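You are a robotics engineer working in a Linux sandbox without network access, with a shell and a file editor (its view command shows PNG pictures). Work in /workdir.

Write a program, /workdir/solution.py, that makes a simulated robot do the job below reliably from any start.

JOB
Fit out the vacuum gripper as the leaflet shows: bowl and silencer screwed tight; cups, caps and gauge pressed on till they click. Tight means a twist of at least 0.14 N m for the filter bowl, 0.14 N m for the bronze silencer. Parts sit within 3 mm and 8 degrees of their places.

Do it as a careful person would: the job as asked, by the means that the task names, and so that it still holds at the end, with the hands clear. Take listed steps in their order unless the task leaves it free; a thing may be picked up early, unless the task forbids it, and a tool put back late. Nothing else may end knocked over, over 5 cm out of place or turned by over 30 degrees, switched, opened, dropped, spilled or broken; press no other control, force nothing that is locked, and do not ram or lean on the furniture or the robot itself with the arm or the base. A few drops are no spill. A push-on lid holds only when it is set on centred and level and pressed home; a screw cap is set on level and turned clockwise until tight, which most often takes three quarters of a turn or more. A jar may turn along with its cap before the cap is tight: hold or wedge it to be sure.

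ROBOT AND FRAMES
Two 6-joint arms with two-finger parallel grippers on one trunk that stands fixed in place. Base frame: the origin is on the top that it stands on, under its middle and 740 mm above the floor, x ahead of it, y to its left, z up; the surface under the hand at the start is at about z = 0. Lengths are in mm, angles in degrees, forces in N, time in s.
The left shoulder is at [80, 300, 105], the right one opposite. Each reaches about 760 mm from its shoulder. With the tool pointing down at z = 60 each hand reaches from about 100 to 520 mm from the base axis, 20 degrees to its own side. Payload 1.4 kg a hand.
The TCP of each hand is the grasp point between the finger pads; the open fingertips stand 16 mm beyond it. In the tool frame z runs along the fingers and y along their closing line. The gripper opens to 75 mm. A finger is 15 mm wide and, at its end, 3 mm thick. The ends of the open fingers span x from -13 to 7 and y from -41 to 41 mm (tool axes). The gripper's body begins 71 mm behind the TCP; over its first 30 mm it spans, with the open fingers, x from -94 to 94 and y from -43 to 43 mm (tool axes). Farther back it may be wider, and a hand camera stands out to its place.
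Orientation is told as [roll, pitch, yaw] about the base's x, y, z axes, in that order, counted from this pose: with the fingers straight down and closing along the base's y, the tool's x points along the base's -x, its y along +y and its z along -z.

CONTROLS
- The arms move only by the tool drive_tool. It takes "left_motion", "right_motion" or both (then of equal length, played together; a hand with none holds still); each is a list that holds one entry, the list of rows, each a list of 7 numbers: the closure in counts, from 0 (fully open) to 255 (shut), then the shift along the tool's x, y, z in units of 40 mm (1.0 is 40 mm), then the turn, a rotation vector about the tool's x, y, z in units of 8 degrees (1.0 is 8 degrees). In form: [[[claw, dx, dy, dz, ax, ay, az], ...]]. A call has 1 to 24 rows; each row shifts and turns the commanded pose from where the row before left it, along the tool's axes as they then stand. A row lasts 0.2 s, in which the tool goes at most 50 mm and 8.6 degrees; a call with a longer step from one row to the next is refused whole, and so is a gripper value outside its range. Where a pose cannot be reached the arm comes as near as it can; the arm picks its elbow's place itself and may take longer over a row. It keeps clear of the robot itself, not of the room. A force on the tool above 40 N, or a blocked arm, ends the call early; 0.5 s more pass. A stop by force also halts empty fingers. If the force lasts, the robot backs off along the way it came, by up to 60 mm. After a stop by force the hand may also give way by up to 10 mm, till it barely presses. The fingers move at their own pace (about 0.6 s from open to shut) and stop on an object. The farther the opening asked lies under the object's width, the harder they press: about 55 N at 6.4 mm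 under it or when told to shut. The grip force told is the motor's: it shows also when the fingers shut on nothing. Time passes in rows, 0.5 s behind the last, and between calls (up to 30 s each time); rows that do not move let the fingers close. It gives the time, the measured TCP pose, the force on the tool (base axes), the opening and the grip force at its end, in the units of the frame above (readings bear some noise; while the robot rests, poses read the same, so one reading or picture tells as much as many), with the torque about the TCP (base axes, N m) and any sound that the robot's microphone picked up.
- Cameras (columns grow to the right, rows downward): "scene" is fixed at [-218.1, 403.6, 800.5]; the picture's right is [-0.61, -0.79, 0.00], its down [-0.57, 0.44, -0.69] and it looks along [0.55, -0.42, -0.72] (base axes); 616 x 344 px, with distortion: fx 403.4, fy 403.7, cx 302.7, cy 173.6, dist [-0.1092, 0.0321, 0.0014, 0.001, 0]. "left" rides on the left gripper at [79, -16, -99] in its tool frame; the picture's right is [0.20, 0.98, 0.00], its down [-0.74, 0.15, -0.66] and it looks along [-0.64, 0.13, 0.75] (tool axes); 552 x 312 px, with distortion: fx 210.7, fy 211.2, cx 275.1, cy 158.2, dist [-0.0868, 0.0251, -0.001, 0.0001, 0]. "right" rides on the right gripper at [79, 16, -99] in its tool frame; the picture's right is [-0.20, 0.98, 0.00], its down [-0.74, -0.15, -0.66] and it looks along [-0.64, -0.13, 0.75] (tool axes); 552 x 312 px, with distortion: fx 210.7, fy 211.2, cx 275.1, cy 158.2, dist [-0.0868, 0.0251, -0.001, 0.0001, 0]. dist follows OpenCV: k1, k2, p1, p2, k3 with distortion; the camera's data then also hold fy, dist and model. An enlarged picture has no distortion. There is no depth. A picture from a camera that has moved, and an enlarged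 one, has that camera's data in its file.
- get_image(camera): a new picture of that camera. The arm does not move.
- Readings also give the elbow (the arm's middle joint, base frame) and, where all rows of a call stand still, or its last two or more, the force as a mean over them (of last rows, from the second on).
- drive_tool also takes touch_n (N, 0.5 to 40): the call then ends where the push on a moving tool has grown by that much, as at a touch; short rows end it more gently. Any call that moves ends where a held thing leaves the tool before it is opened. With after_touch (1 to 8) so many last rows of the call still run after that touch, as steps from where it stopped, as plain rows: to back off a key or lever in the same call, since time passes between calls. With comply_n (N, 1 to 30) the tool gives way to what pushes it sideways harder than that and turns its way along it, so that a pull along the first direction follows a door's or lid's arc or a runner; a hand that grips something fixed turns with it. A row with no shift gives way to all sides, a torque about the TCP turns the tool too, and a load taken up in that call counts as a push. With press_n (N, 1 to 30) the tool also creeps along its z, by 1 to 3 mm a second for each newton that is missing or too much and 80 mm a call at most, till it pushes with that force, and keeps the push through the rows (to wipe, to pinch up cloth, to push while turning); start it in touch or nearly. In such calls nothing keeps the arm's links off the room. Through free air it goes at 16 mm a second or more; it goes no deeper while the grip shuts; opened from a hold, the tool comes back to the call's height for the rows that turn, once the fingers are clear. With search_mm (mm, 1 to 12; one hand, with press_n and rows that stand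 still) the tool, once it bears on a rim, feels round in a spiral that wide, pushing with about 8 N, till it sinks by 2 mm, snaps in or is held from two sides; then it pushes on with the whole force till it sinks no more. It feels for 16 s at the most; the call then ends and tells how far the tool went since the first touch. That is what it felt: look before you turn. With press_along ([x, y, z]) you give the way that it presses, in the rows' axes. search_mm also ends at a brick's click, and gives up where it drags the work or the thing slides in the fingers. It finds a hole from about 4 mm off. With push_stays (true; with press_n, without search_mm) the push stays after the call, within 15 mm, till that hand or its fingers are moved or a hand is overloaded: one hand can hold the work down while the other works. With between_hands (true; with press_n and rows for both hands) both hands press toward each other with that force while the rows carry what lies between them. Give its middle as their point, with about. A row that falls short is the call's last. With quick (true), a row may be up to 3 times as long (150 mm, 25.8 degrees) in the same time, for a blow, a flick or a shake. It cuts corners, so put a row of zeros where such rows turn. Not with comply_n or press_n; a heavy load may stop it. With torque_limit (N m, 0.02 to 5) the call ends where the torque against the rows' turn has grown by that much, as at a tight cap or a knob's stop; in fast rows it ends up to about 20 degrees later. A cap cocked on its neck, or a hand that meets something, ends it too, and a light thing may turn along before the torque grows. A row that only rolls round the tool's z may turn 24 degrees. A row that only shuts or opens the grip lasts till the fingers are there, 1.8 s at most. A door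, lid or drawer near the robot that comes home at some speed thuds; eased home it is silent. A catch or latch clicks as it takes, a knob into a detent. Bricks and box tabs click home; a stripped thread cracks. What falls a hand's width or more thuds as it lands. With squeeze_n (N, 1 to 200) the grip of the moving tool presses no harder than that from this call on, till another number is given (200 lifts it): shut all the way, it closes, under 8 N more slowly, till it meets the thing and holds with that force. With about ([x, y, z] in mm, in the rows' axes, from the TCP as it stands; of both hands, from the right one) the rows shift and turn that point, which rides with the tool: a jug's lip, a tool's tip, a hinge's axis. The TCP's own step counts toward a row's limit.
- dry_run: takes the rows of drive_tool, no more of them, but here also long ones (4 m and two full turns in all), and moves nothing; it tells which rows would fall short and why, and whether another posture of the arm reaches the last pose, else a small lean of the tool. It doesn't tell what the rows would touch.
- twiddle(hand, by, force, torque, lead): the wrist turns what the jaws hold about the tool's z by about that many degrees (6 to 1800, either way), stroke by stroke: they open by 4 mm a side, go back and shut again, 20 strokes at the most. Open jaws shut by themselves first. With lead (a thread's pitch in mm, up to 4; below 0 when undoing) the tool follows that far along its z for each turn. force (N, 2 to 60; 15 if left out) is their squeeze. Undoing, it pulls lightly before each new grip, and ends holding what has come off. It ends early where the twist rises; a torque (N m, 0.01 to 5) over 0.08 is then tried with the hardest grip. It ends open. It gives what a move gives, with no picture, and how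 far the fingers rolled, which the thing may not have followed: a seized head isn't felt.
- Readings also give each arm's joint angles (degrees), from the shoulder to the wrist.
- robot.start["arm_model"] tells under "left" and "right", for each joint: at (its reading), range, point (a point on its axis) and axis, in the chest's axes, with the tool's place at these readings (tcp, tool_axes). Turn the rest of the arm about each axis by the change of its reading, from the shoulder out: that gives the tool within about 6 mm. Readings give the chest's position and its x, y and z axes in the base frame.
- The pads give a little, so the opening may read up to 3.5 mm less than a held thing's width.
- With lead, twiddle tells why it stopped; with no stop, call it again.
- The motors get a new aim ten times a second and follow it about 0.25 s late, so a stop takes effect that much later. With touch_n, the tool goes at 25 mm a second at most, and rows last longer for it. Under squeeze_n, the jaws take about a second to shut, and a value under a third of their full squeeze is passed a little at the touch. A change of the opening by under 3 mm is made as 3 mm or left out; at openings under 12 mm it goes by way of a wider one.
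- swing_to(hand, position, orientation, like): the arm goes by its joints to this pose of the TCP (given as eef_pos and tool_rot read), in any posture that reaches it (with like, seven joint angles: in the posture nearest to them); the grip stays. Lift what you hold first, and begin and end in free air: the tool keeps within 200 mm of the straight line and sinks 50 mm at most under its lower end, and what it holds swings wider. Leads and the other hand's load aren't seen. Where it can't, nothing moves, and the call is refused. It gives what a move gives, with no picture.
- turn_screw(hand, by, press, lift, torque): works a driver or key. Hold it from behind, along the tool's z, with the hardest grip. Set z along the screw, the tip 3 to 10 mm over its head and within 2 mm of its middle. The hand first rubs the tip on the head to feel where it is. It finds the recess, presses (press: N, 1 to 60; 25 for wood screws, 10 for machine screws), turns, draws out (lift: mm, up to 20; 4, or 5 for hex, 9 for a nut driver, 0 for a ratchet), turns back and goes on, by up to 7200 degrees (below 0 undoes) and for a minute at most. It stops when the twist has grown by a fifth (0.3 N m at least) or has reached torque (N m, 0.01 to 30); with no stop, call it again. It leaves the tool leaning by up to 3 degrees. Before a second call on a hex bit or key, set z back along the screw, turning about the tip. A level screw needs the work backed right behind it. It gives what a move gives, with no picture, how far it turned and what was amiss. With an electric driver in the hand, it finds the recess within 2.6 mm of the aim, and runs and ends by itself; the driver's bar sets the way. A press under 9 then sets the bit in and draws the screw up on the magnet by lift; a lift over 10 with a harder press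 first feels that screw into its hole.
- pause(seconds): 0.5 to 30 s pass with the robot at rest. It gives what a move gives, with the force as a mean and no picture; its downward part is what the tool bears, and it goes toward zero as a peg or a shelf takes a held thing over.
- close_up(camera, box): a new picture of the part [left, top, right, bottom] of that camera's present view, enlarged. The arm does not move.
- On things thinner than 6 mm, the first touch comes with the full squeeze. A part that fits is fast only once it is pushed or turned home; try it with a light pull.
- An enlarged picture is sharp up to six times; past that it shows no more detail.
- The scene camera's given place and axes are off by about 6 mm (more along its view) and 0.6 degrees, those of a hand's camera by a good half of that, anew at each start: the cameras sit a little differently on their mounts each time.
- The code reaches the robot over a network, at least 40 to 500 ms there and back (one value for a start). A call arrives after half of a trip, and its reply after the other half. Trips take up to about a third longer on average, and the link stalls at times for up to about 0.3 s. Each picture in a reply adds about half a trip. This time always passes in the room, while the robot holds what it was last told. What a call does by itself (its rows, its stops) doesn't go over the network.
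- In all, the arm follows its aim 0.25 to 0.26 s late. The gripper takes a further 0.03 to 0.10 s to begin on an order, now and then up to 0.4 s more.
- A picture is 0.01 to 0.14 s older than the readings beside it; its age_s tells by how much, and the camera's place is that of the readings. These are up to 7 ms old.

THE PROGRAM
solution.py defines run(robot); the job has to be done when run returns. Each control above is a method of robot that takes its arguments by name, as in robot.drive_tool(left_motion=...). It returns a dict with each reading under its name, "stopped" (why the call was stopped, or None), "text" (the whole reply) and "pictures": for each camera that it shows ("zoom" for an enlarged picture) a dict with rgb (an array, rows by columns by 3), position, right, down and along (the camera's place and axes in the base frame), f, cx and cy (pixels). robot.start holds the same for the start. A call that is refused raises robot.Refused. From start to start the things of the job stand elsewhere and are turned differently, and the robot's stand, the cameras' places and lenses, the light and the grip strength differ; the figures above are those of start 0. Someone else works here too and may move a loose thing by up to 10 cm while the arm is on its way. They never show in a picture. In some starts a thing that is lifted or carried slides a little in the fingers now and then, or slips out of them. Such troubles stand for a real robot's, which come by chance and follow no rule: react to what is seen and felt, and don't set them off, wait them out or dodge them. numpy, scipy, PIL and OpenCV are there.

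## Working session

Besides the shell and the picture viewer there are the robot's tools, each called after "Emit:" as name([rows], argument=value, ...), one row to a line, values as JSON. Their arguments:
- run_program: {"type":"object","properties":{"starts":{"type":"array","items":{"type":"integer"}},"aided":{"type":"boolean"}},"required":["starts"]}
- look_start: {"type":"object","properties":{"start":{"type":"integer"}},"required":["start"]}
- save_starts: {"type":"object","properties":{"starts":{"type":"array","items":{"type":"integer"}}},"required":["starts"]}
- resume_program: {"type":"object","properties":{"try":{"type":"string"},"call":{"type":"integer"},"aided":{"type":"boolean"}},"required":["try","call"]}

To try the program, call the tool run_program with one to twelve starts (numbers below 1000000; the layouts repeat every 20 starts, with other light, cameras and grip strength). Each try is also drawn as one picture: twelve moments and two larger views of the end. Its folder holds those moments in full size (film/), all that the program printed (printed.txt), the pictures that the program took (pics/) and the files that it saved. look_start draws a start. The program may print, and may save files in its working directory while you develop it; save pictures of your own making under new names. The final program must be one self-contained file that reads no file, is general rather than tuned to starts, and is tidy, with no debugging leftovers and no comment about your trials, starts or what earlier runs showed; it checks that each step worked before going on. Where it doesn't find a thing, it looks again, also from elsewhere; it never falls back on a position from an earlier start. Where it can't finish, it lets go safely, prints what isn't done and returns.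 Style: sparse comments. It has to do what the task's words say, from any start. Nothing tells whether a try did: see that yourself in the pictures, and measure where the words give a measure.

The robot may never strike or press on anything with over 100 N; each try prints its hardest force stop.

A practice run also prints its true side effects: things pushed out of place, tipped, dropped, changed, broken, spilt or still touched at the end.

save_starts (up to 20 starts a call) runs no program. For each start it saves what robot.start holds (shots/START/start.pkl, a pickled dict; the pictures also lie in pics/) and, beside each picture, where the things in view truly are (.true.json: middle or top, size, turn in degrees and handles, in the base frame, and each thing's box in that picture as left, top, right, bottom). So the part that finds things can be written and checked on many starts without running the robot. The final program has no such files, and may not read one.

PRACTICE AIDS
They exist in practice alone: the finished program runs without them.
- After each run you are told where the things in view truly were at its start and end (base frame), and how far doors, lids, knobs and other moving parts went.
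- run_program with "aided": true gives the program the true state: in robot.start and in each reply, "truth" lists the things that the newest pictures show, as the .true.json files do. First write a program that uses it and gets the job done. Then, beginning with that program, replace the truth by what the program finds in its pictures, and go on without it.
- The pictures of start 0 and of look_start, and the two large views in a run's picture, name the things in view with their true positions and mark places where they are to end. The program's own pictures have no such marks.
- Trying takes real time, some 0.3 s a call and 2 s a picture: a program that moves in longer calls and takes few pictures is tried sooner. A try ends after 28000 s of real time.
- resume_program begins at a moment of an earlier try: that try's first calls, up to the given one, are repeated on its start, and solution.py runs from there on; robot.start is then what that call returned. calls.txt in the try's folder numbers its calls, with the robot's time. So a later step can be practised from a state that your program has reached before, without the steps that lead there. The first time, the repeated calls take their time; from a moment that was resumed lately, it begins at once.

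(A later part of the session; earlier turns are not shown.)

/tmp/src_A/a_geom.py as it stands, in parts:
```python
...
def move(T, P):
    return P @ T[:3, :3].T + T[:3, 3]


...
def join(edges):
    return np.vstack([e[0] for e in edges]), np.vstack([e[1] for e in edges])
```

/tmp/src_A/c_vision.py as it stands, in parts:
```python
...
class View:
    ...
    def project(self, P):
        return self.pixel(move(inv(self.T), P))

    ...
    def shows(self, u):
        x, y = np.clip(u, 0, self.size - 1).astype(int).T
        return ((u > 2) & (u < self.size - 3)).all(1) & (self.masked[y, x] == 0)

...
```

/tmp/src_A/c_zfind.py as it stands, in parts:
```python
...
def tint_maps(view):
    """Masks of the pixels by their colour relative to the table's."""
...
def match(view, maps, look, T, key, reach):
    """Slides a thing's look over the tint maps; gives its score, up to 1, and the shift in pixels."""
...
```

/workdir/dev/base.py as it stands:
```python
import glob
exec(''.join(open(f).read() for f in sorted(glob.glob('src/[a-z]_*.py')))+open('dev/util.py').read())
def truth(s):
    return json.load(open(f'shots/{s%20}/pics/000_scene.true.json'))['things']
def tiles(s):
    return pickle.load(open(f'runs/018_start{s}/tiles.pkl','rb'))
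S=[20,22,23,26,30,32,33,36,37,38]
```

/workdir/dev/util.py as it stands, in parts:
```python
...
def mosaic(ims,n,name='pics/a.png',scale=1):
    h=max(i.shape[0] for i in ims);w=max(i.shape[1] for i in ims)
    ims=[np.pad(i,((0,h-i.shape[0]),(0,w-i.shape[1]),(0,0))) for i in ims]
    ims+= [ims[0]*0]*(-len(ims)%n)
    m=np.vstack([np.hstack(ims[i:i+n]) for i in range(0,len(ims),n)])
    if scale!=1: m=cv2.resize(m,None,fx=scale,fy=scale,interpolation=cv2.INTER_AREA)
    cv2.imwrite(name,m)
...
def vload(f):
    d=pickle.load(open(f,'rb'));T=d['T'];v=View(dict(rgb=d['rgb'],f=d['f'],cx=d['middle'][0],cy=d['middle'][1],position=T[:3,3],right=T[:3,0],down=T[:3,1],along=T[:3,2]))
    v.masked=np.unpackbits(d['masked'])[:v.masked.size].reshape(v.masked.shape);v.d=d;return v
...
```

Emit:
run_program(starts=[74,75,76,77,78,79,81,82,83,86,91,92])

```text
start 74: the program ran to its end; ended at 1993 s after 1078 calls; force stops 0; side effects: none; picture: runs/026_start74/film.png
truly, at the start (base frame, mm): spacer sleeve middle [436.0, 264.0, 13.0], turned 28.0 degrees; spacer sleeve middle [487.0, 340.0, 13.0], turned -106.0 degrees; spacer sleeve middle [301.0, 4.0, 13.0], turned 56.0 degrees; spacer sleeve middle [474.0, 76.0, 13.0], turned 104.0 degrees; filter element middle [195.0, -4.0, 13.0], turned -106.0 degrees; ejector cartridge middle [525.0, -65.0, 22.0], turned 56.0 degrees; suction cup middle [231.0, 65.0, 18.0], turned -111.0 degrees; suction cup middle [306.0, 135.0, 18.0], turned -118.0 degrees; suction cup middle [466.0, -51.0, 18.0], turned -131.0 degrees; suction cup middle [155.0, 245.0, 18.0], turned -88.0 degrees; blanking cap middle [275.0, -343.0, 9.0], turned 39.0 degrees; blanking cap middle [506.0, -175.0, 9.0], turned -155.0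 degrees; filter bowl middle [199.0, -86.0, 22.0], turned -97.0 degrees; bronze silencer middle [206.0, -300.0, 16.0], turned 14.0 degrees; vacuum gauge middle [443.0, -297.0, 38.0], turned -126.0 degrees; parts stand middle [457.0, -276.0, 17.0], turned -126.0 degrees
truly, at the end (base frame, mm): spacer sleeve middle [414.0, 55.0, 63.0], turned 5.0 degrees; spacer sleeve middle [356.0, 55.0, 63.0], turned -150.0 degrees; spacer sleeve middle [414.0, -55.0, 63.0], turned 44.0 degrees; spacer sleeve middle [356.0, -55.0, 63.0], turned -17.0 degrees; filter element middle [385.0, 118.0, 69.0], turned -66.0 degrees; ejector cartridge middle [413.0, -115.0, 50.0], turned 54.0 degrees; suction cup middle [414.0, 55.0, 93.0], turned -93.0 degrees; suction cup middle [414.0, -55.0, 93.0], turned 167.0 degrees; suction cup middle [356.0, 55.0, 93.0], turned -99.0 degrees; suction cup middle [356.0, -55.0, 93.0], turned -149.0 degrees; blanking cap middle [414.0, 0.0, 59.0], turned 89.0 degrees; blanking cap middle [356.0, 0.0, 59.0], turned -124.0 degrees; filter bowl middle [385.0, 118.0, 68.0], turned -38.0 degrees; bronze silencer middle [413.0, -115.0, 69.0], turned -72.0 degrees; vacuum gauge middle [355.0, -115.0, 61.0], turned -165.0 degrees; parts stand middle [458.0, -276.0, 17.0], turned -125.0 degrees
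done All parts are fitted. calls 1078 t 1992.7 cpu 322

start 75: the program ran to its end; ended at 1277 s after 776 calls; force stops 0; side effects: none; picture: runs/026_start75/film.png
truly, at the start (base frame, mm): spacer sleeve middle [315.0, 415.0, 13.0], turned 5.0 degrees; spacer sleeve middle [397.0, 218.0, 13.0], turned -143.0 degrees; spacer sleeve middle [415.0, 284.0, 13.0], turned 11.0 degrees; spacer sleeve middle [542.0, 287.0, 13.0], turned 96.0 degrees; filter element middle [413.0, -205.0, 13.0], turned 113.0 degrees; ejector cartridge middle [210.0, -63.0, 22.0], turned -18.0 degrees; suction cup middle [143.0, 57.0, 18.0], turned 178.0 degrees; suction cup middle [225.0, 150.0, 18.0], turned 46.0 degrees; suction cup middle [315.0, 210.0, 18.0], turned -28.0 degrees; suction cup middle [463.0, 229.0, 18.0], turned -156.0 degrees; blanking cap middle [452.0, -76.0, 9.0], turned -80.0 degrees; filter bowl middle [447.0, 8.0, 22.0], turned 90.0 degrees; bronze silencer middle [442.0, -373.0, 16.0], turned -161.0 degrees; vacuum gauge middle [312.0, -261.0, 38.0], turned -62.0 degrees; parts stand middle [300.0, -239.0, 17.0], turned -62.0 degrees; gripper leaflet middle [619.0, 18.0, 133.0], turned -92.0 degrees
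truly, at the end (base frame, mm): spacer sleeve middle [364.0, 55.0, 63.0], turned -46.0 degrees; spacer sleeve middle [306.0, 55.0, 63.0], turned -171.0 degrees; spacer sleeve middle [364.0, -55.0, 63.0], turned -34.0 degrees; spacer sleeve middle [306.0, -55.0, 63.0], turned 25.0 degrees; filter element middle [336.0, 118.0, 69.0], turned 163.0 degrees; suction cup middle [364.0, 55.0, 93.0], turned -151.0 degrees; suction cup middle [364.0, -55.0, 93.0], turned 17.0 degrees; suction cup middle [306.0, 55.0, 93.0], turned -68.0 degrees; suction cup middle [306.0, -55.0, 93.0], turned -166.0 degrees; blanking cap middle [364.0, 0.0, 59.0], turned -173.0 degrees; blanking cap middle [306.0, 0.0, 59.0], turned -60.0 degrees; filter bowl middle [335.0, 118.0, 68.0], turned 141.0 degrees; bronze silencer middle [363.0, -115.0, 69.0], turned 28.0 degrees; vacuum gauge middle [305.0, -115.0, 61.0], turned -2.0 degrees; parts stand middle [300.0, -239.0, 17.0], turned -63.0 degrees
done All parts are fitted. calls 776 t 1276.7 cpu 229

start 76: the program ran to its end; ended at 1144 s after 779 calls; force stops 0; side effects: none; picture: runs/026_start76/film.png
truly, at the start (base frame, mm): spacer sleeve middle [329.0, 311.0, 13.0], turned 159.0 degrees; spacer sleeve middle [417.0, 446.0, 13.0], turned 45.0 degrees; spacer sleeve middle [315.0, 372.0, 13.0], turned -134.0 degrees; spacer sleeve middle [499.0, 278.0, 13.0], turned 141.0 degrees; filter element middle [395.0, -299.0, 13.0], turned -49.0 degrees; ejector cartridge middle [138.0, -148.0, 22.0], turned 52.0 degrees; suction cup middle [345.0, 233.0, 18.0], turned -52.0 degrees; suction cup middle [428.0, 190.0, 18.0], turned 26.0 degrees; suction cup middle [472.0, 119.0, 18.0], turned -20.0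 degrees; suction cup middle [105.0, 72.0, 18.0], turned -141.0 degrees; blanking cap middle [204.0, 0.0, 9.0], turned 176.0 degrees; filter bowl middle [330.0, -201.0, 22.0], turned 45.0 degrees; bronze silencer middle [226.0, -392.0, 16.0], turned -166.0 degrees; vacuum gauge middle [409.0, -200.0, 38.0], turned -116.0 degrees; parts stand middle [420.0, -178.0, 17.0], turned -116.0 degrees; gripper leaflet middle [626.0, 17.0, 133.0], turned -90.0 degrees
truly, at the end (base frame, mm): spacer sleeve middle [306.0, -55.0, 63.0], turned 100.0 degrees; spacer sleeve middle [364.0, -55.0, 63.0], turned -24.0 degrees; spacer sleeve middle [364.0, 55.0, 63.0], turned 166.0 degrees; spacer sleeve middle [305.0, 55.0, 63.0], turned 82.0 degrees; filter element middle [334.0, 118.0, 69.0], turned 11.0 degrees; suction cup middle [364.0, 55.0, 93.0], turned -77.0 degrees; suction cup middle [306.0, 55.0, 93.0], turned 37.0 degrees; suction cup middle [306.0, -55.0, 93.0], turned 1.0 degrees; suction cup middle [364.0, -55.0, 93.0], turned 160.0 degrees; blanking cap middle [364.0, 0.0, 59.0], turned 156.0 degrees; blanking cap middle [306.0, 0.0, 59.0], turned -149.0 degrees; filter bowl middle [335.0, 118.0, 68.0], turned -95.0 degrees; bronze silencer middle [363.0, -115.0, 69.0], turned -120.0 degrees; vacuum gauge middle [305.0, -115.0, 61.0], turned -165.0 degrees; parts stand middle [420.0, -178.0, 17.0], turned -116.0 degrees
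done All parts are fitted. calls 779 t 1144.2 cpu 245

start 77: the program ran to its end; ended at 1238 s after 783 calls; force stops 0; side effects: none; picture: runs/026_start77/film.png
truly, at the start (base frame, mm): spacer sleeve middle [222.0, 34.0, 13.0], turned 157.0 degrees; spacer sleeve middle [235.0, 207.0, 13.0], turned -20.0 degrees; spacer sleeve middle [612.0, 202.0, 13.0], turned 61.0 degrees; spacer sleeve middle [269.0, 299.0, 13.0], turned 159.0 degrees; filter element middle [480.0, 49.0, 13.0], turned 71.0 degrees; ejector cartridge middle [320.0, -180.0, 22.0], turned 112.0 degrees; suction cup middle [494.0, 152.0, 18.0], turned -84.0 degrees; suction cup middle [382.0, 296.0, 18.0], turned -44.0 degrees; suction cup middle [284.0, 243.0, 18.0], turned -99.0 degrees; suction cup middle [272.0, 90.0, 18.0], turned 39.0 degrees; blanking cap middle [533.0, -141.0, 9.0], turned -167.0 degrees; blanking cap middle [150.0, 27.0, 9.0], turned -79.0 degrees; filter bowl middle [293.0, -124.0, 22.0], turned 12.0 degrees; bronze silencer middle [289.0, -56.0, 16.0], turned -157.0 degrees; vacuum gauge middle [437.0, -186.0, 38.0], turned -119.0 degrees; parts stand middle [449.0, -164.0, 17.0], turned -119.0 degrees
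truly, at the end (base frame, mm): spacer sleeve middle [414.0, 105.0, 63.0], turned -176.0 degrees; spacer sleeve middle [356.0, 105.0, 63.0], turned -1.0 degrees; spacer sleeve middle [356.0, -5.0, 63.0], turned 12.0 degrees; spacer sleeve middle [414.0, -5.0, 63.0], turned 107.0 degrees; filter element middle [385.0, 168.0, 69.0], turned 70.0 degrees; suction cup middle [356.0, -5.0, 93.0], turned -54.0 degrees; suction cup middle [414.0, 105.0, 93.0], turned -74.0 degrees; suction cup middle [356.0, 105.0, 93.0], turned -59.0 degrees; suction cup middle [414.0, -5.0, 93.0], turned -1.0 degrees; blanking cap middle [356.0, 50.0, 59.0], turned -127.0 degrees; blanking cap middle [414.0, 50.0, 59.0], turned -52.0 degrees; filter bowl middle [385.0, 168.0, 68.0], turned 122.0 degrees; bronze silencer middle [413.0, -65.0, 69.0], turned 79.0 degrees; vacuum gauge middle [355.0, -65.0, 61.0], turned -169.0 degrees; parts stand middle [449.0, -164.0, 17.0], turned -119.0 degrees
done All parts are fitted. calls 783 t 1238.4 cpu 245

start 78: the program ran to its end; ended at 1833 s after 1119 calls; force stops 0; side effects: none; picture: runs/026_start78/film.png
truly, at the start (base frame, mm): spacer sleeve middle [448.0, 22.0, 13.0], turned 122.0 degrees; spacer sleeve middle [329.0, 149.0, 13.0], turned 146.0 degrees; filter element middle [575.0, -454.0, 13.0], turned 160.0 degrees; ejector cartridge middle [487.0, -586.0, 22.0], turned 40.0 degrees; suction cup middle [195.0, -71.0, 18.0], turned 42.0 degrees; suction cup middle [486.0, -36.0, 18.0], turned -70.0 degrees; suction cup middle [380.0, 231.0, 18.0], turned 150.0 degrees; suction cup middle [208.0, 18.0, 18.0], turned -101.0 degrees; blanking cap middle [481.0, -253.0, 9.0], turned 37.0 degrees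; blanking cap middle [419.0, -374.0, 9.0], turned -172.0 degrees; filter bowl middle [250.0, -281.0, 22.0], turned -35.0 degrees; bronze silencer middle [88.0, -461.0, 16.0], turned 11.0 degrees; vacuum gauge middle [426.0, -486.0, 38.0], turned -107.0 degrees; parts stand middle [433.0, -462.0, 17.0], turned -107.0 degrees; gripper leaflet middle [660.0, -184.0, 133.0], turned -95.0 degrees
truly, at the end (base frame, mm): spacer sleeve middle [414.0, -255.0, 63.0], turned 99.0 degrees; spacer sleeve middle [405.0, -36.0, 13.0], turned -105.0 degrees; spacer sleeve middle [414.0, -145.0, 63.0], turned 73.0 degrees; spacer sleeve middle [356.0, -145.0, 63.0], turned 112.0 degrees; filter element middle [384.0, -82.0, 69.0], turned -144.0 degrees; suction cup middle [195.0, -71.0, 18.0], turned 42.0 degrees; suction cup middle [486.0, -36.0, 18.0], turned -70.0 degrees; suction cup middle [380.0, 231.0, 18.0], turned 150.0 degrees; suction cup middle [208.0, 18.0, 18.0], turned -101.0 degrees; blanking cap middle [414.0, -200.0, 59.0], turned -6.0 degrees; filter bowl middle [385.0, -82.0, 68.0], turned 83.0 degrees; bronze silencer middle [413.0, -315.0, 69.0], turned -44.0 degrees; parts stand middle [433.0, -462.0, 17.0], turned -107.0 degrees
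done Not fitted: sleeve, cup, cup, cup, cup calls 1119 t 1833.4 cpu 399

start 79: the program ran to its end; ended at 1842 s after 1088 calls; force stops 0; side effects: none; picture: runs/026_start79/film.png
truly, at the start (base frame, mm): spacer sleeve middle [172.0, 169.0, 13.0], turned -175.0 degrees; spacer sleeve middle [245.0, 67.0, 13.0], turned 165.0 degrees; spacer sleeve middle [355.0, 220.0, 13.0], turned 164.0 degrees; spacer sleeve middle [487.0, 167.0, 13.0], turned -75.0 degrees; filter element middle [352.0, -234.0, 13.0], turned 63.0 degrees; ejector cartridge middle [201.0, -177.0, 22.0], turned -147.0 degrees; suction cup middle [449.0, 47.0, 18.0], turned -24.0 degrees; suction cup middle [119.0, 182.0, 18.0], turned -164.0 degrees; suction cup middle [177.0, 103.0, 18.0], turned -19.0 degrees; suction cup middle [462.0, 263.0, 18.0], turned -44.0 degrees; blanking cap middle [135.0, -45.0, 9.0], turned -118.0 degrees; blanking cap middle [257.0, 27.0, 9.0], turned 127.0 degrees; filter bowl middle [506.0, -392.0, 22.0], turned -98.0 degrees; bronze silencer middle [308.0, -351.0, 16.0], turned 55.0 degrees; vacuum gauge middle [446.0, -244.0, 38.0], turned -75.0 degrees; parts stand middle [439.0, -220.0, 17.0], turned -75.0 degrees
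truly, at the end (base frame, mm): spacer sleeve middle [364.0, -56.0, 63.0], turned 148.0 degrees; spacer sleeve middle [307.0, -55.0, 63.0], turned 145.0 degrees; spacer sleeve middle [363.0, 55.0, 63.0], turned 171.0 degrees; spacer sleeve middle [305.0, 55.0, 63.0], turned -105.0 degrees; filter element middle [336.0, 118.0, 69.0], turned 112.0 degrees; suction cup middle [306.0, 55.0, 93.0], turned -54.0 degrees; suction cup middle [306.0, -55.0, 93.0], turned 8.0 degrees; suction cup middle [364.0, 55.0, 93.0], turned -5.0 degrees; suction cup middle [364.0, -55.0, 93.0], turned -84.0 degrees; blanking cap middle [364.0, 0.0, 59.0], turned -141.0 degrees; blanking cap middle [306.0, 0.0, 59.0], turned 133.0 degrees; filter bowl middle [335.0, 118.0, 68.0], turned 63.0 degrees; bronze silencer middle [363.0, -115.0, 69.0], turned 10.0 degrees; vacuum gauge middle [305.0, -115.0, 61.0], turned 175.0 degrees; parts stand middle [438.0, -220.0, 17.0], turned -75.0 degrees
done All parts are fitted. calls 1088 t 1841.6 cpu 326

start 81: the program ran to its end; ended at 1523 s after 987 calls; force stops 0; side effects: none; picture: runs/026_start81/film.png
truly, at the start (base frame, mm): spacer sleeve middle [182.0, 367.0, 13.0], turned -157.0 degrees; spacer sleeve middle [437.0, 208.0, 13.0], turned 122.0 degrees; spacer sleeve middle [283.0, 347.0, 13.0], turned 105.0 degrees; filter element middle [460.0, -208.0, 13.0], turned -16.0 degrees; ejector cartridge middle [156.0, -20.0, 22.0], turned 21.0 degrees; suction cup middle [114.0, 137.0, 18.0], turned -69.0 degrees; suction cup middle [231.0, 125.0, 18.0], turned -64.0 degrees; suction cup middle [154.0, 48.0, 18.0], turned -55.0 degrees; suction cup middle [420.0, 398.0, 18.0], turned 128.0 degrees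; blanking cap middle [216.0, -213.0, 9.0], turned 96.0 degrees; blanking cap middle [399.0, -114.0, 9.0], turned -21.0 degrees; filter bowl middle [348.0, -344.0, 22.0], turned -116.0 degrees; bronze silencer middle [235.0, -59.0, 16.0], turned 123.0 degrees; vacuum gauge middle [389.0, -232.0, 38.0], turned -81.0 degrees; parts stand middle [385.0, -207.0, 17.0], turned -81.0 degrees; gripper leaflet middle [598.0, -67.0, 133.0], turned -87.0 degrees
truly, at the end (base frame, mm): spacer sleeve middle [306.0, -5.0, 63.0], turned -176.0 degrees; spacer sleeve middle [364.0, -5.0, 63.0], turned 112.0 degrees; suction cup middle [306.0, -5.0, 93.0], turned -91.0 degrees; suction cup middle [364.0, -5.0, 93.0], turned 72.0 degrees; blanking cap middle [306.0, 50.0, 59.0], turned 111.0 degrees; filter bowl middle [335.0, 168.0, 68.0], turned 135.0 degrees; bronze silencer middle [363.0, -65.0, 69.0], turned -155.0 degrees; vacuum gauge middle [305.0, -65.0, 61.0], turned -180.0 degrees; parts stand middle [385.0, -207.0, 17.0], turned -81.0 degrees
done All parts are fitted. calls 987 t 1523.1 cpu 284

start 82: the program ran to its end; ended at 1630 s after 926 calls; force stops 0; side effects: none; picture: runs/026_start82/film.png
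truly, at the start (base frame, mm): spacer sleeve middle [301.0, 134.0, 13.0], turned 123.0 degrees; spacer sleeve middle [538.0, 31.0, 13.0], turned -123.0 degrees; spacer sleeve middle [487.0, 309.0, 13.0], turned 25.0 degrees; spacer sleeve middle [269.0, 292.0, 13.0], turned 92.0 degrees; filter element middle [209.0, 26.0, 13.0], turned 44.0 degrees; ejector cartridge middle [475.0, -61.0, 22.0], turned -177.0 degrees; suction cup middle [259.0, 207.0, 18.0], turned 176.0 degrees; suction cup middle [367.0, 151.0, 18.0], turned -77.0 degrees; suction cup middle [340.0, 224.0, 18.0], turned 67.0 degrees; suction cup middle [517.0, 207.0, 18.0], turned 62.0 degrees; blanking cap middle [266.0, -48.0, 9.0], turned -111.0 degrees; blanking cap middle [106.0, -87.0, 9.0], turned -51.0 degrees; filter bowl middle [421.0, -395.0, 22.0], turned 80.0 degrees; bronze silencer middle [299.0, -216.0, 16.0], turned 25.0 degrees; vacuum gauge middle [305.0, -338.0, 38.0], turned -91.0 degrees; parts stand middle [306.0, -313.0, 17.0], turned -91.0 degrees
truly, at the end (base frame, mm): spacer sleeve middle [356.0, -104.0, 63.0], turned -143.0 degrees; spacer sleeve middle [356.0, 5.0, 63.0], turned -28.0 degrees; spacer sleeve middle [414.0, 5.0, 63.0], turned 55.0 degrees; filter element middle [385.0, 68.0, 69.0], turned 66.0 degrees; suction cup middle [414.0, 5.0, 93.0], turned 164.0 degrees; suction cup middle [356.0, 5.0, 93.0], turned -144.0 degrees; suction cup middle [414.0, -105.0, 93.0], turned 34.0 degrees; suction cup middle [356.0, -105.0, 93.0], turned -20.0 degrees; blanking cap middle [414.0, -50.0, 59.0], turned -130.0 degrees; blanking cap middle [356.0, -50.0, 59.0], turned -88.0 degrees; filter bowl middle [385.0, 68.0, 68.0], turned -147.0 degrees; bronze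 silencer middle [413.0, -165.0, 69.0], turned -178.0 degrees; vacuum gauge middle [355.0, -165.0, 61.0], turned 13.0 degrees; parts stand middle [305.0, -313.0, 17.0], turned -91.0 degrees
done All parts are fitted. calls 926 t 1629.5 cpu 281

start 83: the program ran to its end; ended at 2158 s after 1278 calls; force stops 0; side effects: none; picture: runs/026_start83/film.png
truly, at the start (base frame, mm): spacer sleeve middle [533.0, 53.0, 13.0], turned -88.0 degrees; spacer sleeve middle [284.0, 236.0, 13.0], turned 179.0 degrees; spacer sleeve middle [270.0, 382.0, 13.0], turned -146.0 degrees; spacer sleeve middle [483.0, 287.0, 13.0], turned -85.0 degrees; filter element middle [219.0, -268.0, 13.0], turned -62.0 degrees; ejector cartridge middle [533.0, -308.0, 22.0], turned 87.0 degrees; suction cup middle [428.0, 291.0, 18.0], turned -59.0 degrees; suction cup middle [304.0, 33.0, 18.0], turned 110.0 degrees; suction cup middle [465.0, 4.0, 18.0], turned 60.0 degrees; suction cup middle [501.0, 170.0, 18.0], turned 128.0 degrees; blanking cap middle [526.0, -96.0, 9.0], turned 8.0 degrees; blanking cap middle [402.0, -341.0, 9.0], turned -92.0 degrees; filter bowl middle [298.0, -112.0, 22.0], turned -47.0 degrees; bronze silencer middle [380.0, -217.0, 16.0], turned 97.0 degrees; vacuum gauge middle [443.0, -261.0, 38.0], turned -102.0 degrees; parts stand middle [448.0, -237.0, 17.0], turned -102.0 degrees
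truly, at the end (base frame, mm): spacer sleeve middle [356.0, -5.0, 63.0], turned -71.0 degrees; spacer sleeve middle [414.0, -5.0, 63.0], turned 168.0 degrees; spacer sleeve middle [414.0, 105.0, 63.0], turned 166.0 degrees; spacer sleeve middle [356.0, 105.0, 63.0], turned -113.0 degrees; filter element middle [385.0, 168.0, 69.0], turned 98.0 degrees; suction cup middle [414.0, 105.0, 93.0], turned -83.0 degrees; suction cup middle [293.0, 123.0, 18.0], turned -50.0 degrees; suction cup middle [465.0, 4.0, 18.0], turned 60.0 degrees; suction cup middle [414.0, -5.0, 93.0], turned 130.0 degrees; blanking cap middle [356.0, 50.0, 59.0], turned 62.0 degrees; blanking cap middle [414.0, 50.0, 59.0], turned -42.0 degrees; filter bowl middle [385.0, 168.0, 68.0], turned -146.0 degrees; bronze silencer middle [413.0, -65.0, 69.0], turned 22.0 degrees; vacuum gauge middle [355.0, -65.0, 61.0], turned -160.0 degrees; parts stand middle [448.0, -237.0, 17.0], turned -102.0 degrees
done Not fitted: cup, cup calls 1278 t 2158.1 cpu 462

start 86: the program ran to its end; ended at 1391 s after 859 calls; force stops 0; side effects: none; picture: runs/026_start86/film.png
truly, at the start (base frame, mm): spacer sleeve middle [193.0, 179.0, 13.0], turned -65.0 degrees; spacer sleeve middle [473.0, 114.0, 13.0], turned -70.0 degrees; spacer sleeve middle [492.0, -174.0, 13.0], turned -164.0 degrees; spacer sleeve middle [503.0, 166.0, 13.0], turned -31.0 degrees; filter element middle [130.0, -421.0, 13.0], turned -28.0 degrees; ejector cartridge middle [256.0, -238.0, 22.0], turned -100.0 degrees; suction cup middle [226.0, -41.0, 18.0], turned 41.0 degrees; suction cup middle [483.0, 19.0, 18.0], turned -72.0 degrees; suction cup middle [399.0, 126.0, 18.0], turned -10.0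 degrees; suction cup middle [225.0, 90.0, 18.0], turned 57.0 degrees; blanking cap middle [196.0, -197.0, 9.0], turned 134.0 degrees; filter bowl middle [475.0, -239.0, 22.0], turned 124.0 degrees; bronze silencer middle [508.0, -332.0, 16.0], turned 67.0 degrees; vacuum gauge middle [423.0, -378.0, 38.0], turned -91.0 degrees; parts stand middle [424.0, -353.0, 17.0], turned -91.0 degrees; gripper leaflet middle [665.0, -209.0, 133.0], turned -92.0 degrees
truly, at the end (base frame, mm): spacer sleeve middle [414.0, -45.0, 63.0], turned -92.0 degrees; spacer sleeve middle [356.0, -45.0, 63.0], turned -97.0 degrees; spacer sleeve middle [414.0, -155.0, 63.0], turned -150.0 degrees; spacer sleeve middle [356.0, -155.0, 63.0], turned -68.0 degrees; filter element middle [385.0, 18.0, 69.0], turned 105.0 degrees; suction cup middle [414.0, -45.0, 93.0], turned 11.0 degrees; suction cup middle [356.0, -155.0, 93.0], turned -179.0 degrees; suction cup middle [356.0, -45.0, 93.0], turned 13.0 degrees; suction cup middle [414.0, -155.0, 93.0], turned 10.0 degrees; blanking cap middle [356.0, -100.0, 59.0], turned 143.0 degrees; blanking cap middle [414.0, -100.0, 59.0], turned -124.0 degrees; filter bowl middle [385.0, 18.0, 68.0], turned -108.0 degrees; bronze silencer middle [413.0, -215.0, 69.0], turned 20.0 degrees; vacuum gauge middle [355.0, -215.0, 61.0], turned 2.0 degrees; parts stand middle [424.0, -353.0, 17.0], turned -91.0 degrees
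done All parts are fitted. calls 859 t 1390.7 cpu 272

start 91: the program ran to its end; ended at 2060 s after 1167 calls; force stops 0; side effects: none; picture: runs/026_start91/film.png
truly, at the start (base frame, mm): spacer sleeve middle [217.0, 35.0, 13.0], turned 154.0 degrees; spacer sleeve middle [505.0, 348.0, 13.0], turned 35.0 degrees; spacer sleeve middle [358.0, 278.0, 13.0], turned 25.0 degrees; spacer sleeve middle [488.0, 279.0, 13.0], turned 0.0 degrees; filter element middle [304.0, 165.0, 13.0], turned 141.0 degrees; ejector cartridge middle [256.0, 138.0, 22.0], turned -26.0 degrees; suction cup middle [515.0, 482.0, 18.0], turned 164.0 degrees; suction cup middle [177.0, 231.0, 18.0], turned -147.0 degrees; suction cup middle [267.0, 246.0, 18.0], turned 129.0 degrees; suction cup middle [506.0, 115.0, 18.0], turned 63.0 degrees; blanking cap middle [492.0, 63.0, 9.0], turned -114.0 degrees; blanking cap middle [481.0, -269.0, 9.0], turned 5.0 degrees; filter bowl middle [136.0, -214.0, 22.0], turned -21.0 degrees; bronze silencer middle [339.0, -270.0, 16.0], turned -99.0 degrees; vacuum gauge middle [355.0, -154.0, 38.0], turned -99.0 degrees; parts stand middle [359.0, -130.0, 17.0], turned -99.0 degrees
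truly, at the end (base frame, mm): spacer sleeve middle [414.0, 155.0, 63.0], turned -166.0 degrees; spacer sleeve middle [356.0, 155.0, 63.0], turned -7.0 degrees; spacer sleeve middle [358.0, 278.0, 13.0], turned 25.0 degrees; spacer sleeve middle [414.0, 45.0, 63.0], turned -9.0 degrees; filter element middle [385.0, 218.0, 69.0], turned 131.0 degrees; suction cup middle [515.0, 482.0, 18.0], turned 164.0 degrees; suction cup middle [177.0, 231.0, 18.0], turned -147.0 degrees; suction cup middle [267.0, 246.0, 18.0], turned 129.0 degrees; suction cup middle [506.0, 115.0, 18.0], turned 63.0 degrees; blanking cap middle [414.0, 100.0, 59.0], turned -124.0 degrees; blanking cap middle [356.0, 100.0, 59.0], turned 41.0 degrees; filter bowl middle [385.0, 218.0, 68.0], turned -128.0 degrees; bronze silencer middle [413.0, -15.0, 69.0], turned -109.0 degrees; vacuum gauge middle [355.0, -15.0, 61.0], turned -158.0 degrees
done Not fitted: sleeve, cup, cup, cup, cup calls 1167 t 2060.4 cpu 393

start 92: the program ran to its end; ended at 1456 s after 899 calls; force stops 0; side effects: none; picture: runs/026_start92/film.png
truly, at the start (base frame, mm): spacer sleeve middle [514.0, -161.0, 13.0], turned -135.0 degrees; spacer sleeve middle [260.0, 10.0, 13.0], turned 177.0 degrees; spacer sleeve middle [344.0, 252.0, 13.0], turned -127.0 degrees; spacer sleeve middle [320.0, 114.0, 13.0], turned 25.0 degrees; filter element middle [441.0, -502.0, 13.0], turned 174.0 degrees; ejector cartridge middle [231.0, -39.0, 22.0], turned -153.0 degrees; suction cup middle [532.0, 141.0, 18.0], turned 93.0 degrees; suction cup middle [181.0, 28.0, 18.0], turned -94.0 degrees; suction cup middle [241.0, 75.0, 18.0], turned -23.0 degrees; suction cup middle [276.0, 195.0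, 18.0], turned -55.0 degrees; blanking cap middle [144.0, -346.0, 9.0], turned -26.0 degrees; filter bowl middle [501.0, -285.0, 22.0], turned -30.0 degrees; bronze silencer middle [509.0, -427.0, 16.0], turned -103.0 degrees; vacuum gauge middle [405.0, -346.0, 38.0], turned -74.0 degrees; parts stand middle [398.0, -322.0, 17.0], turned -74.0 degrees; gripper leaflet middle [675.0, -158.0, 133.0], turned -90.0 degrees
truly, at the end (base frame, mm): spacer sleeve middle [414.0, -45.0, 63.0], turned 178.0 degrees; spacer sleeve middle [356.0, -155.0, 63.0], turned 177.0 degrees; spacer sleeve middle [414.0, -155.0, 63.0], turned 0.0 degrees; filter element middle [385.0, 18.0, 69.0], turned -107.0 degrees; suction cup middle [356.0, -155.0, 93.0], turned -16.0 degrees; suction cup middle [414.0, -45.0, 93.0], turned -133.0 degrees; suction cup middle [414.0, -155.0, 93.0], turned -54.0 degrees; suction cup middle [356.0, -45.0, 93.0], turned -56.0 degrees; blanking cap middle [414.0, -100.0, 59.0], turned 7.0 degrees; blanking cap middle [356.0, -100.0, 59.0], turned 67.0 degrees; filter bowl middle [385.0, 18.0, 68.0], turned 29.0 degrees; bronze silencer middle [413.0, -215.0, 69.0], turned -8.0 degrees; vacuum gauge middle [355.0, -215.0, 61.0], turned 18.0 degrees; parts stand middle [398.0, -322.0, 17.0], turned -74.0 degrees
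done All parts are fitted. calls 899 t 1455.5 cpu 278
```

```bash
cd /workdir; cat > dev/sum.py <<'E'
import re,glob,sys,collections
for run in sorted(glob.glob(f'runs/{sys.argv[1]}*')):
    L=open(run+'/log.txt').read().splitlines();out=[];prev=0
    for i,l in enumerate(L):
        if re.match(r'[a-z ]+: ',l): out.append(l+' '+L[i+1].split('#')[-1].strip() if i+1<len(L) else l)
        elif 'drive_tool' in l and 'snap' not in l and 'against' not in l and 'torque' not in l: out.append(l.strip()[:110])
    steps=[int(m[1]) for l in L if (m:=re.match(r'saved \d+ at call (\d+)',l))]
    print(run[5:],steps[:1]+[b-a for a,b in zip(steps,steps[1:])],'blocked',sum('enter False' in l for l in L),'eased',[l.split()[1][0] for l in L if 'eased' in l])
    c=collections.OrderedDict()
    for o in out:
        k=re.sub(r' ?\[?\d+\]?','',o);c.setdefault(k,[]).append(re.findall(r'\d+',o)[-1 if o[0]!='[' else 0] if re.findall(r'\d+',o) else '')
    for k,v in c.items(): print('     ',k,len(v),v[:8])
E
python3 dev/sum.py 026
```

```text
026_start74 [71, 63, 31, 31, 90, 34, 179, 31, 33, 39, 50, 101, 40, 98, 100, 85] blocked 10 eased ['T', 'T']
      sleeve: it is not between the fingers 2 ['658', '680']
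      sleeve: no room for that grasp 2 ['670', '692']
      cup: it has turned in the fingers 1 ['825']
      cup: no free way 11 ['895', '899', '903', '907', '911', '915', '993', '999']
      cup: it is no longer where it was 2 ['920', '935']
026_start75 [84, 33, 36, 55, 92, 34, 112, 33, 39, 35, 37, 32, 44, 40, 35, 33] blocked 2 eased ['T']
      filter element: it is no longer where it was 1 ['156']
026_start76 [72, 32, 31, 35, 94, 33, 139, 32, 36, 37, 37, 34, 46, 39, 33, 47] blocked 2 eased ['T']
      silencer: no free way 1 ['299']
       drive_tool: right hand out of reach, approached as far as the arm can: row (row: the arm would meet  1 ['308']
      silencer: the fingers met something 1 ['308']
026_start77 [74, 37, 35, 32, 87, 45, 143, 35, 36, 37, 33, 38, 35, 43, 36, 35] blocked 1 eased []
       drive_tool: stopped in row (left hand): the held thing left the tool; the commanded pose is now the me 1 ['326']
      silencer: stopped on the way 1 ['326']
026_start78 [88, 45, 30, 34, 89, 35, 136, 34, 35, 36, 37] blocked 1 eased []
      cap: it is no longer where it was 1 ['92']
       drive_tool: stopped in row (right hand): the held thing left the tool; the commanded pose is now the m 1 ['354']
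      silencer: stopped on the way 1 ['354']
      sleeve: it is not between the fingers 10 ['605', '633', '710', '728', '761', '779', '807', '825']
      sleeve: it is no longer where it was 12 ['658', '682', '743', '840', '864', '898', '913', '972']
      sleeve: no room for that grasp 4 ['879', '928', '1027', '1086']
      sleeve: it cannot be grasped 4 ['883', '932', '1031', '1090']
026_start79 [107, 33, 95, 56, 110, 32, 245, 36, 36, 40, 41, 37, 51, 76, 34, 57] blocked 11 eased ['T']
      cap: it is not between the fingers 3 ['149', '169', '189']
      silencer: it is no longer where it was 1 ['459']
      cup: it is no longer where it was 1 ['925']
026_start81 [85, 36, 30, 47, 104, 41, 316, 33, 39, 32, 33, 36, 32, 50, 36, 34] blocked 12 eased []
      silencer: it does not go on 1 ['550']
026_start82 [95, 38, 33, 29, 112, 42, 184, 34, 35, 38, 40, 33, 46, 58, 33, 74] blocked 2 eased ['T', 'T']
       drive_tool: stopped in row (right hand): the held thing left the tool; the commanded pose is now the m 1 ['409']
      silencer: stopped on the way 1 ['409']
      cup: it is no longer where it was 1 ['762']
026_start83 [60, 35, 36, 58, 98, 41, 164, 33, 35, 38, 34, 33, 46, 38] blocked 3 eased ['T']
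      cup: it is no longer where it was 30 ['752', '768', '783', '798', '813', '842', '871', '886']
026_start86 [80, 33, 33, 27, 120, 35, 143, 35, 36, 38, 40, 56, 45, 32, 48, 56] blocked 3 eased ['T', 'T']
      sleeve: it is no longer where it was 1 ['623']
026_start91 [71, 33, 37, 36, 116, 38, 130, 36, 38, 41, 34] blocked 1 eased []
      sleeve: it is not between the fingers 30 ['616', '632', '648', '664', '680', '708', '724', '740']
026_start92 [115, 38, 57, 32, 102, 38, 134, 34, 36, 36, 38, 41, 39, 49, 55, 53] blocked 2 eased ['T', 'T']
      cap: no free way 2 ['155', '161']
      cap: it is no longer where it was 1 ['166']
      silencer: no room for that grasp 1 ['385']
       drive_tool: stopped in row (right hand): the held thing left the tool; the commanded pose is now the m 1 ['769']
```

```bash
cd /workdir; grep -n -A14 "saved 10" runs/026_start91/log.txt | cut -c1-160;grep -n -A14 "saved 13" runs/026_start83/log.txt | cut -c1-160;grep -n -A24 "saved 10" runs/026_start78/log.txt | cut -c1-160; python3 - <<'E'
import glob,cv2
exec(open('dev/util.py').read().replace('np.set','import numpy as np;np.set',1))
fs=[]
for s,lo,hi,k in((91,605,616,2),(83,745,752,1),(78,598,605,2),(78,650,658,1),(79,140,149,1),(74,650,658,1),(86,615,623,1)):
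    fs+=[f for f in sorted(glob.glob(f'runs/026_start{s}/n*_loose.jpg')) if lo<=int(f.split('/n')[1][:4])<=hi][-k:]
print(fs);mosaic([cv2.imread(f) for f in fs],3,scale=.7)
E
```

```text
111:saved 10 at call 610 t 969.5
112-sleeve plan left tilt 7 lean 7 at [364.5 279.6  12.8] # 610
113-      [616] loose 0.23 25 [-0.8  0.7 -0.7  0.  -0.   0. ]
114-sleeve: it is not between the fingers
115-   TROUBLE # 616
116-   survey 4 ['sleeve'] # 620
117-sleeve plan left tilt 7 lean 7 at [367.2 280.9  12.8] # 625
118-      [632] loose 0.26 30 [-1.8  2.2 -1.2  0.  -0.   0. ]
119-sleeve: it is not between the fingers
120-   TROUBLE # 632
121-   survey 4 ['sleeve'] # 636
122-sleeve plan left tilt 7 lean 7 at [366.4 280.3  12.8] # 641
123-      [648] loose 0.24 31 [-3.1 -1.1 -6.3 -0.1 -0.  -0. ]
124-sleeve: it is not between the fingers
125-   TROUBLE # 648
146:saved 13 at call 749 t 1079.6
147-cup plan left tilt 0 lean 0 at [303.8  32.9  18.1] # 749
148-      [752] loose 0.14 26 [-6.5 -2.9 -0.3 -0.  -0.1  0. ]
149-cup: it is no longer where it was
150-   TROUBLE # 752
151-   survey 4 ['cup'] # 756
152-cup plan left tilt 14 lean 14 at [465.3   7.9  17.1] # 763
153-      [768] loose 0.42 30 [-22.8   7.3   0.4  -0.   -0.1  -0. ]
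154-cup: it is no longer where it was
155-   TROUBLE # 768
156-   survey 4 ['cup'] # 772
157-cup plan left tilt 14 lean 14 at [464.4   8.8  18.1] # 778
158-      [783] loose 0.00 0 [0. 0. 0. 0. 0. 0.]
159-cup: it is no longer where it was
160-   TROUBLE # 783
115:saved 10 at call 599 t 900.0
116-sleeve plan right tilt 0 lean 0 at [410.7 -53.3  13. ] # 599
117-      [605] loose 0.17 5 [ 0.6 -2.3  1.8  0.   0.   0. ]
118-sleeve: it is not between the fingers
119-   TROUBLE # 605
120-   survey 4 ['sleeve'] # 609
121-sleeve plan right tilt 0 lean 0 at [409.2 -54.4  12.8] # 625
122-      [633] loose 0.24 11 [ 0.7 -2.3  1.9  0.   0.   0. ]
123-sleeve: it is not between the fingers
124-   TROUBLE # 633
125-   survey 4 ['sleeve'] # 637
126-sleeve plan right tilt 0 lean 0 at [409.7 -53.8  12.8] # 653
127-sleeve: it is no longer where it was
128-   TROUBLE # 658
129-   survey 4 ['sleeve'] # 662
130-sleeve plan right tilt 0 lean 0 at [409.6 -53.2  12.8] # 677
131-      [682] loose 0.46 51 [-19.4  27.8  -0.3   0.1  -0.    0. ]
132-sleeve: it is no longer where it was
133-   TROUBLE # 682
134-   survey 4 ['sleeve'] # 686
135-sleeve plan right tilt 0 lean 0 at [409.6 -53.1  12.8] # 702
136-      [710] loose 0.33 8 [ 0.8 -5.2  3.4  0.   0.   0. ]
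137-sleeve: it is not between the fingers
138-   TROUBLE # 710
139-   survey 4 ['sleeve'] # 714
['runs/026_start91/n0613_loose.jpg', 'runs/026_start91/n0616_loose.jpg', 'runs/026_start83/n0752_loose.jpg', 'runs/026_start78/n0602_loose.jpg', 'runs/026_start78/n0605_loose.jpg', 'runs/026_start78/n0658_loose.jpg', 'runs/026_start79/n0149_loose.jpg', 'runs/026_start74/n0658_loose.jpg', 'runs/026_start86/n0623_loose.jpg']
```

View /workdir/pics/a.png

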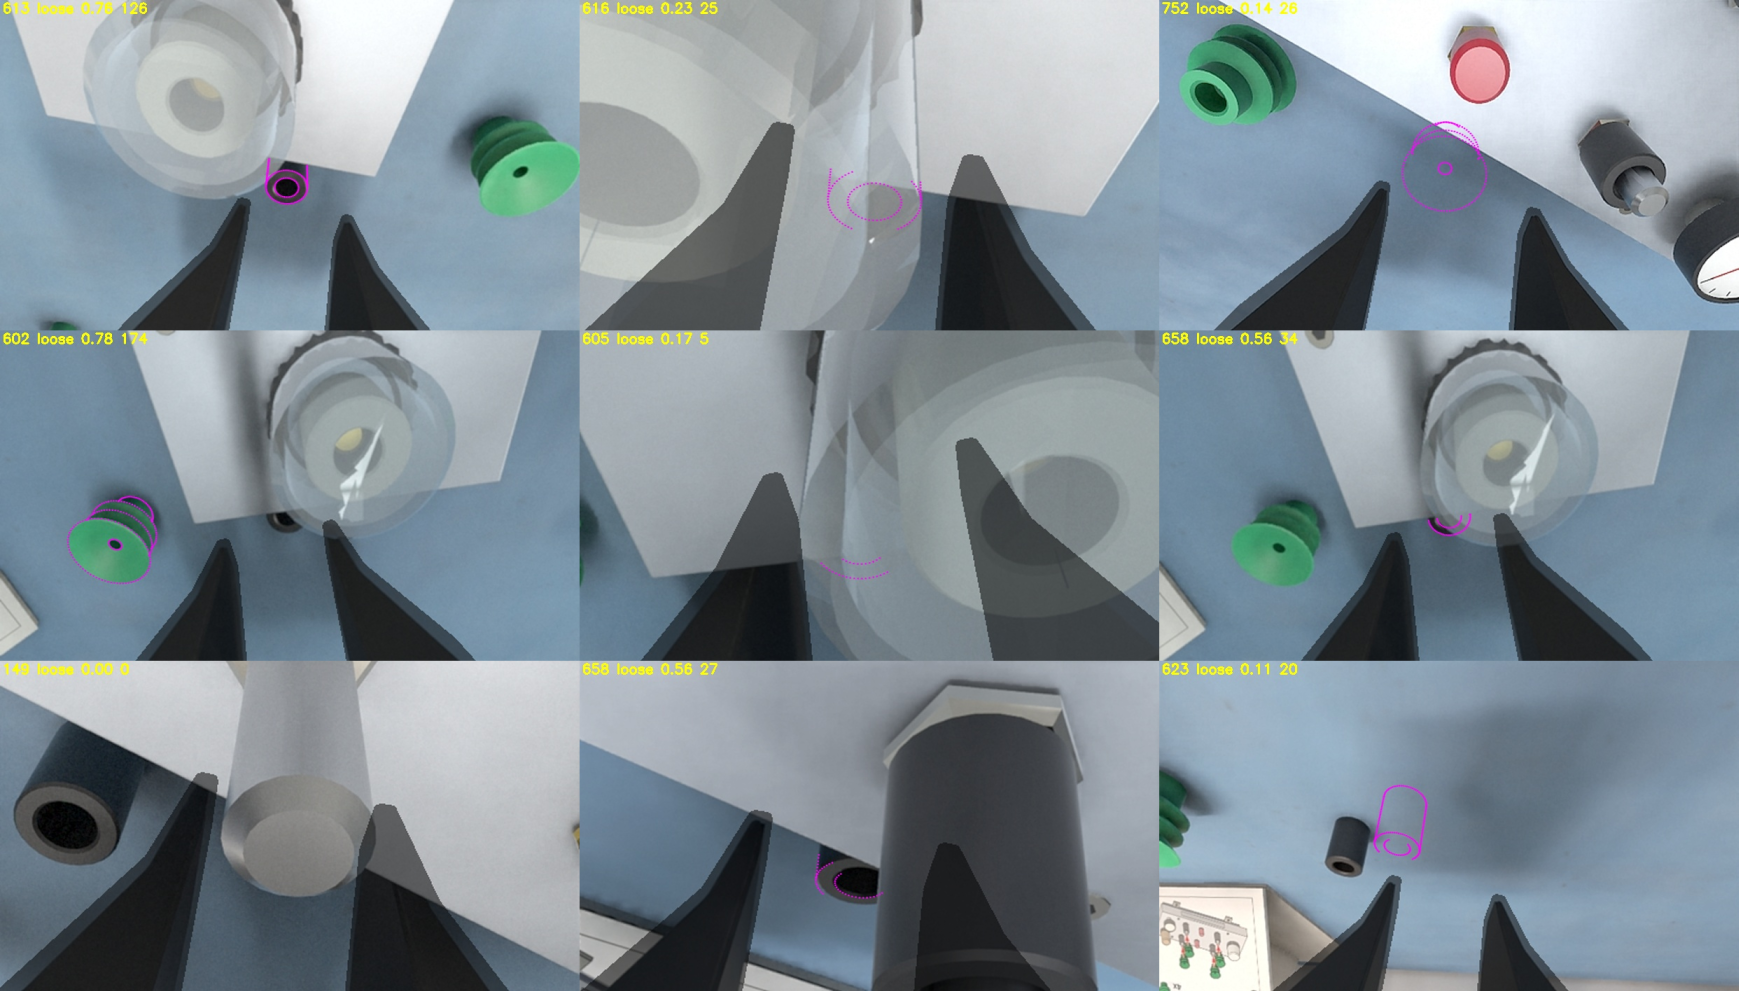

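```bash
cd /workdir; cat > dev/t40.py <<'E'
exec(open('dev/t21.py').read().split("if __name__")[0])
run=sys.argv[1];spots=np.array(eval(sys.argv[2]),float);tint=sys.argv[3];hi=int(sys.argv[4]);out=[]
for f in sorted(glob.glob(f'runs/{run}/v*_manifold.pkl')):
    n=int(f.split('/v')[1][:4])
    if n>hi: break
    v=vload(f);Q=move(inv(v.T),spots);u=v.project(spots);ok=v.shows(u)&(Q[:,2]>20)
    if ok.any():
        m=cv2.dilate(tint_maps(v)[tint].astype(np.uint8),np.ones((15,15)));out.append(f'{n}:'+''.join('.' if not o else str(m[int(y),int(x)]) for o,(x,y) in zip(ok,u)))
print(' '.join(out))
E
python3 dev/t40.py 026_start83 "[(304,33,25),(285,120,15)]" green 770; grep -n "plan\|set down" runs/026_start83/log.txt | head -24 | cut -c1-120
```

```text
8:1. 14:10 17:.0 20:10 25:10 28:1. 31:1. 51:10 111:.0 113:.0 115:.0 130:.0 204:.0 206:.0 207:.0 209:.0 221:.0 223:.0 225:.0 227:.0 229:.0 243:.0 255:.0 264:.0 275:.0 286:10 387:01 389:01 391:01 393:01 404:01 410:01 412:01 427:01 439:01 450:01 461:01 475:01 612:0. 614:0. 631:0. 752:01 762:01
7:cap plan right tilt 21 lean 21 at [ 404.1 -341.     9. ] # 60
15:cap plan right tilt 14 lean 14 at [527.3 -96.3   9. ] # 95
23:filter element plan right tilt 0 lean 0 at [ 219.  -274.6   13. ] # 131
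25:   set down [140. -20.   0.] 0 # 141
27:filter element plan left tilt 7 lean 7 at [139.7 -19.5  13. ] # 152
34:filter bowl plan left tilt 0 lean 0 at [ 298.5 -114.5   22.1] # 189
52:cartridge plan right tilt 14 lean 14 at [ 534.8 -306.6   21.5] # 287
59:silencer plan right tilt 0 lean 90 at [ 382.3 -220.9   15.9] # 328
61:   set down [ 307.7 -201.2   15.9] 90 # 338
63:silencer plan left tilt 48 lean -42 at [ 300.1 -180.    16. ] # 348
65:   set down [120.  60.   0.] 0 # 361
67:silencer plan right tilt 14 lean 14 at [119.   58.3  22.6] # 372
90:gauge plan right tilt 7 lean 7 at [ 448.2 -259.8   38.1] # 492
98:sleeve plan left tilt 7 lean 7 at [267.9 380.9  12.8] # 525
105:sleeve plan left tilt 14 lean 14 at [282.1 235.4  12.8] # 560
112:sleeve plan left tilt 7 lean 7 at [480.9 286.7  12.8] # 598
119:sleeve plan left tilt 21 lean 21 at [533.3  53.5  12.8] # 632
126:cup plan left tilt 14 lean 14 at [423.9 293.8  17.6] # 665
139:cup plan left tilt 21 lean 21 at [499.9 170.5  18.1] # 711
147:cup plan left tilt 0 lean 0 at [303.8  32.9  18.1] # 749
152:cup plan left tilt 14 lean 14 at [465.3   7.9  17.1] # 763
157:cup plan left tilt 14 lean 14 at [464.4   8.8  18.1] # 778
162:cup plan left tilt 14 lean 14 at [465.    8.1  18.1] # 793
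167:cup plan left tilt 14 lean 14 at [464.5   8.4  18.1] # 808
```

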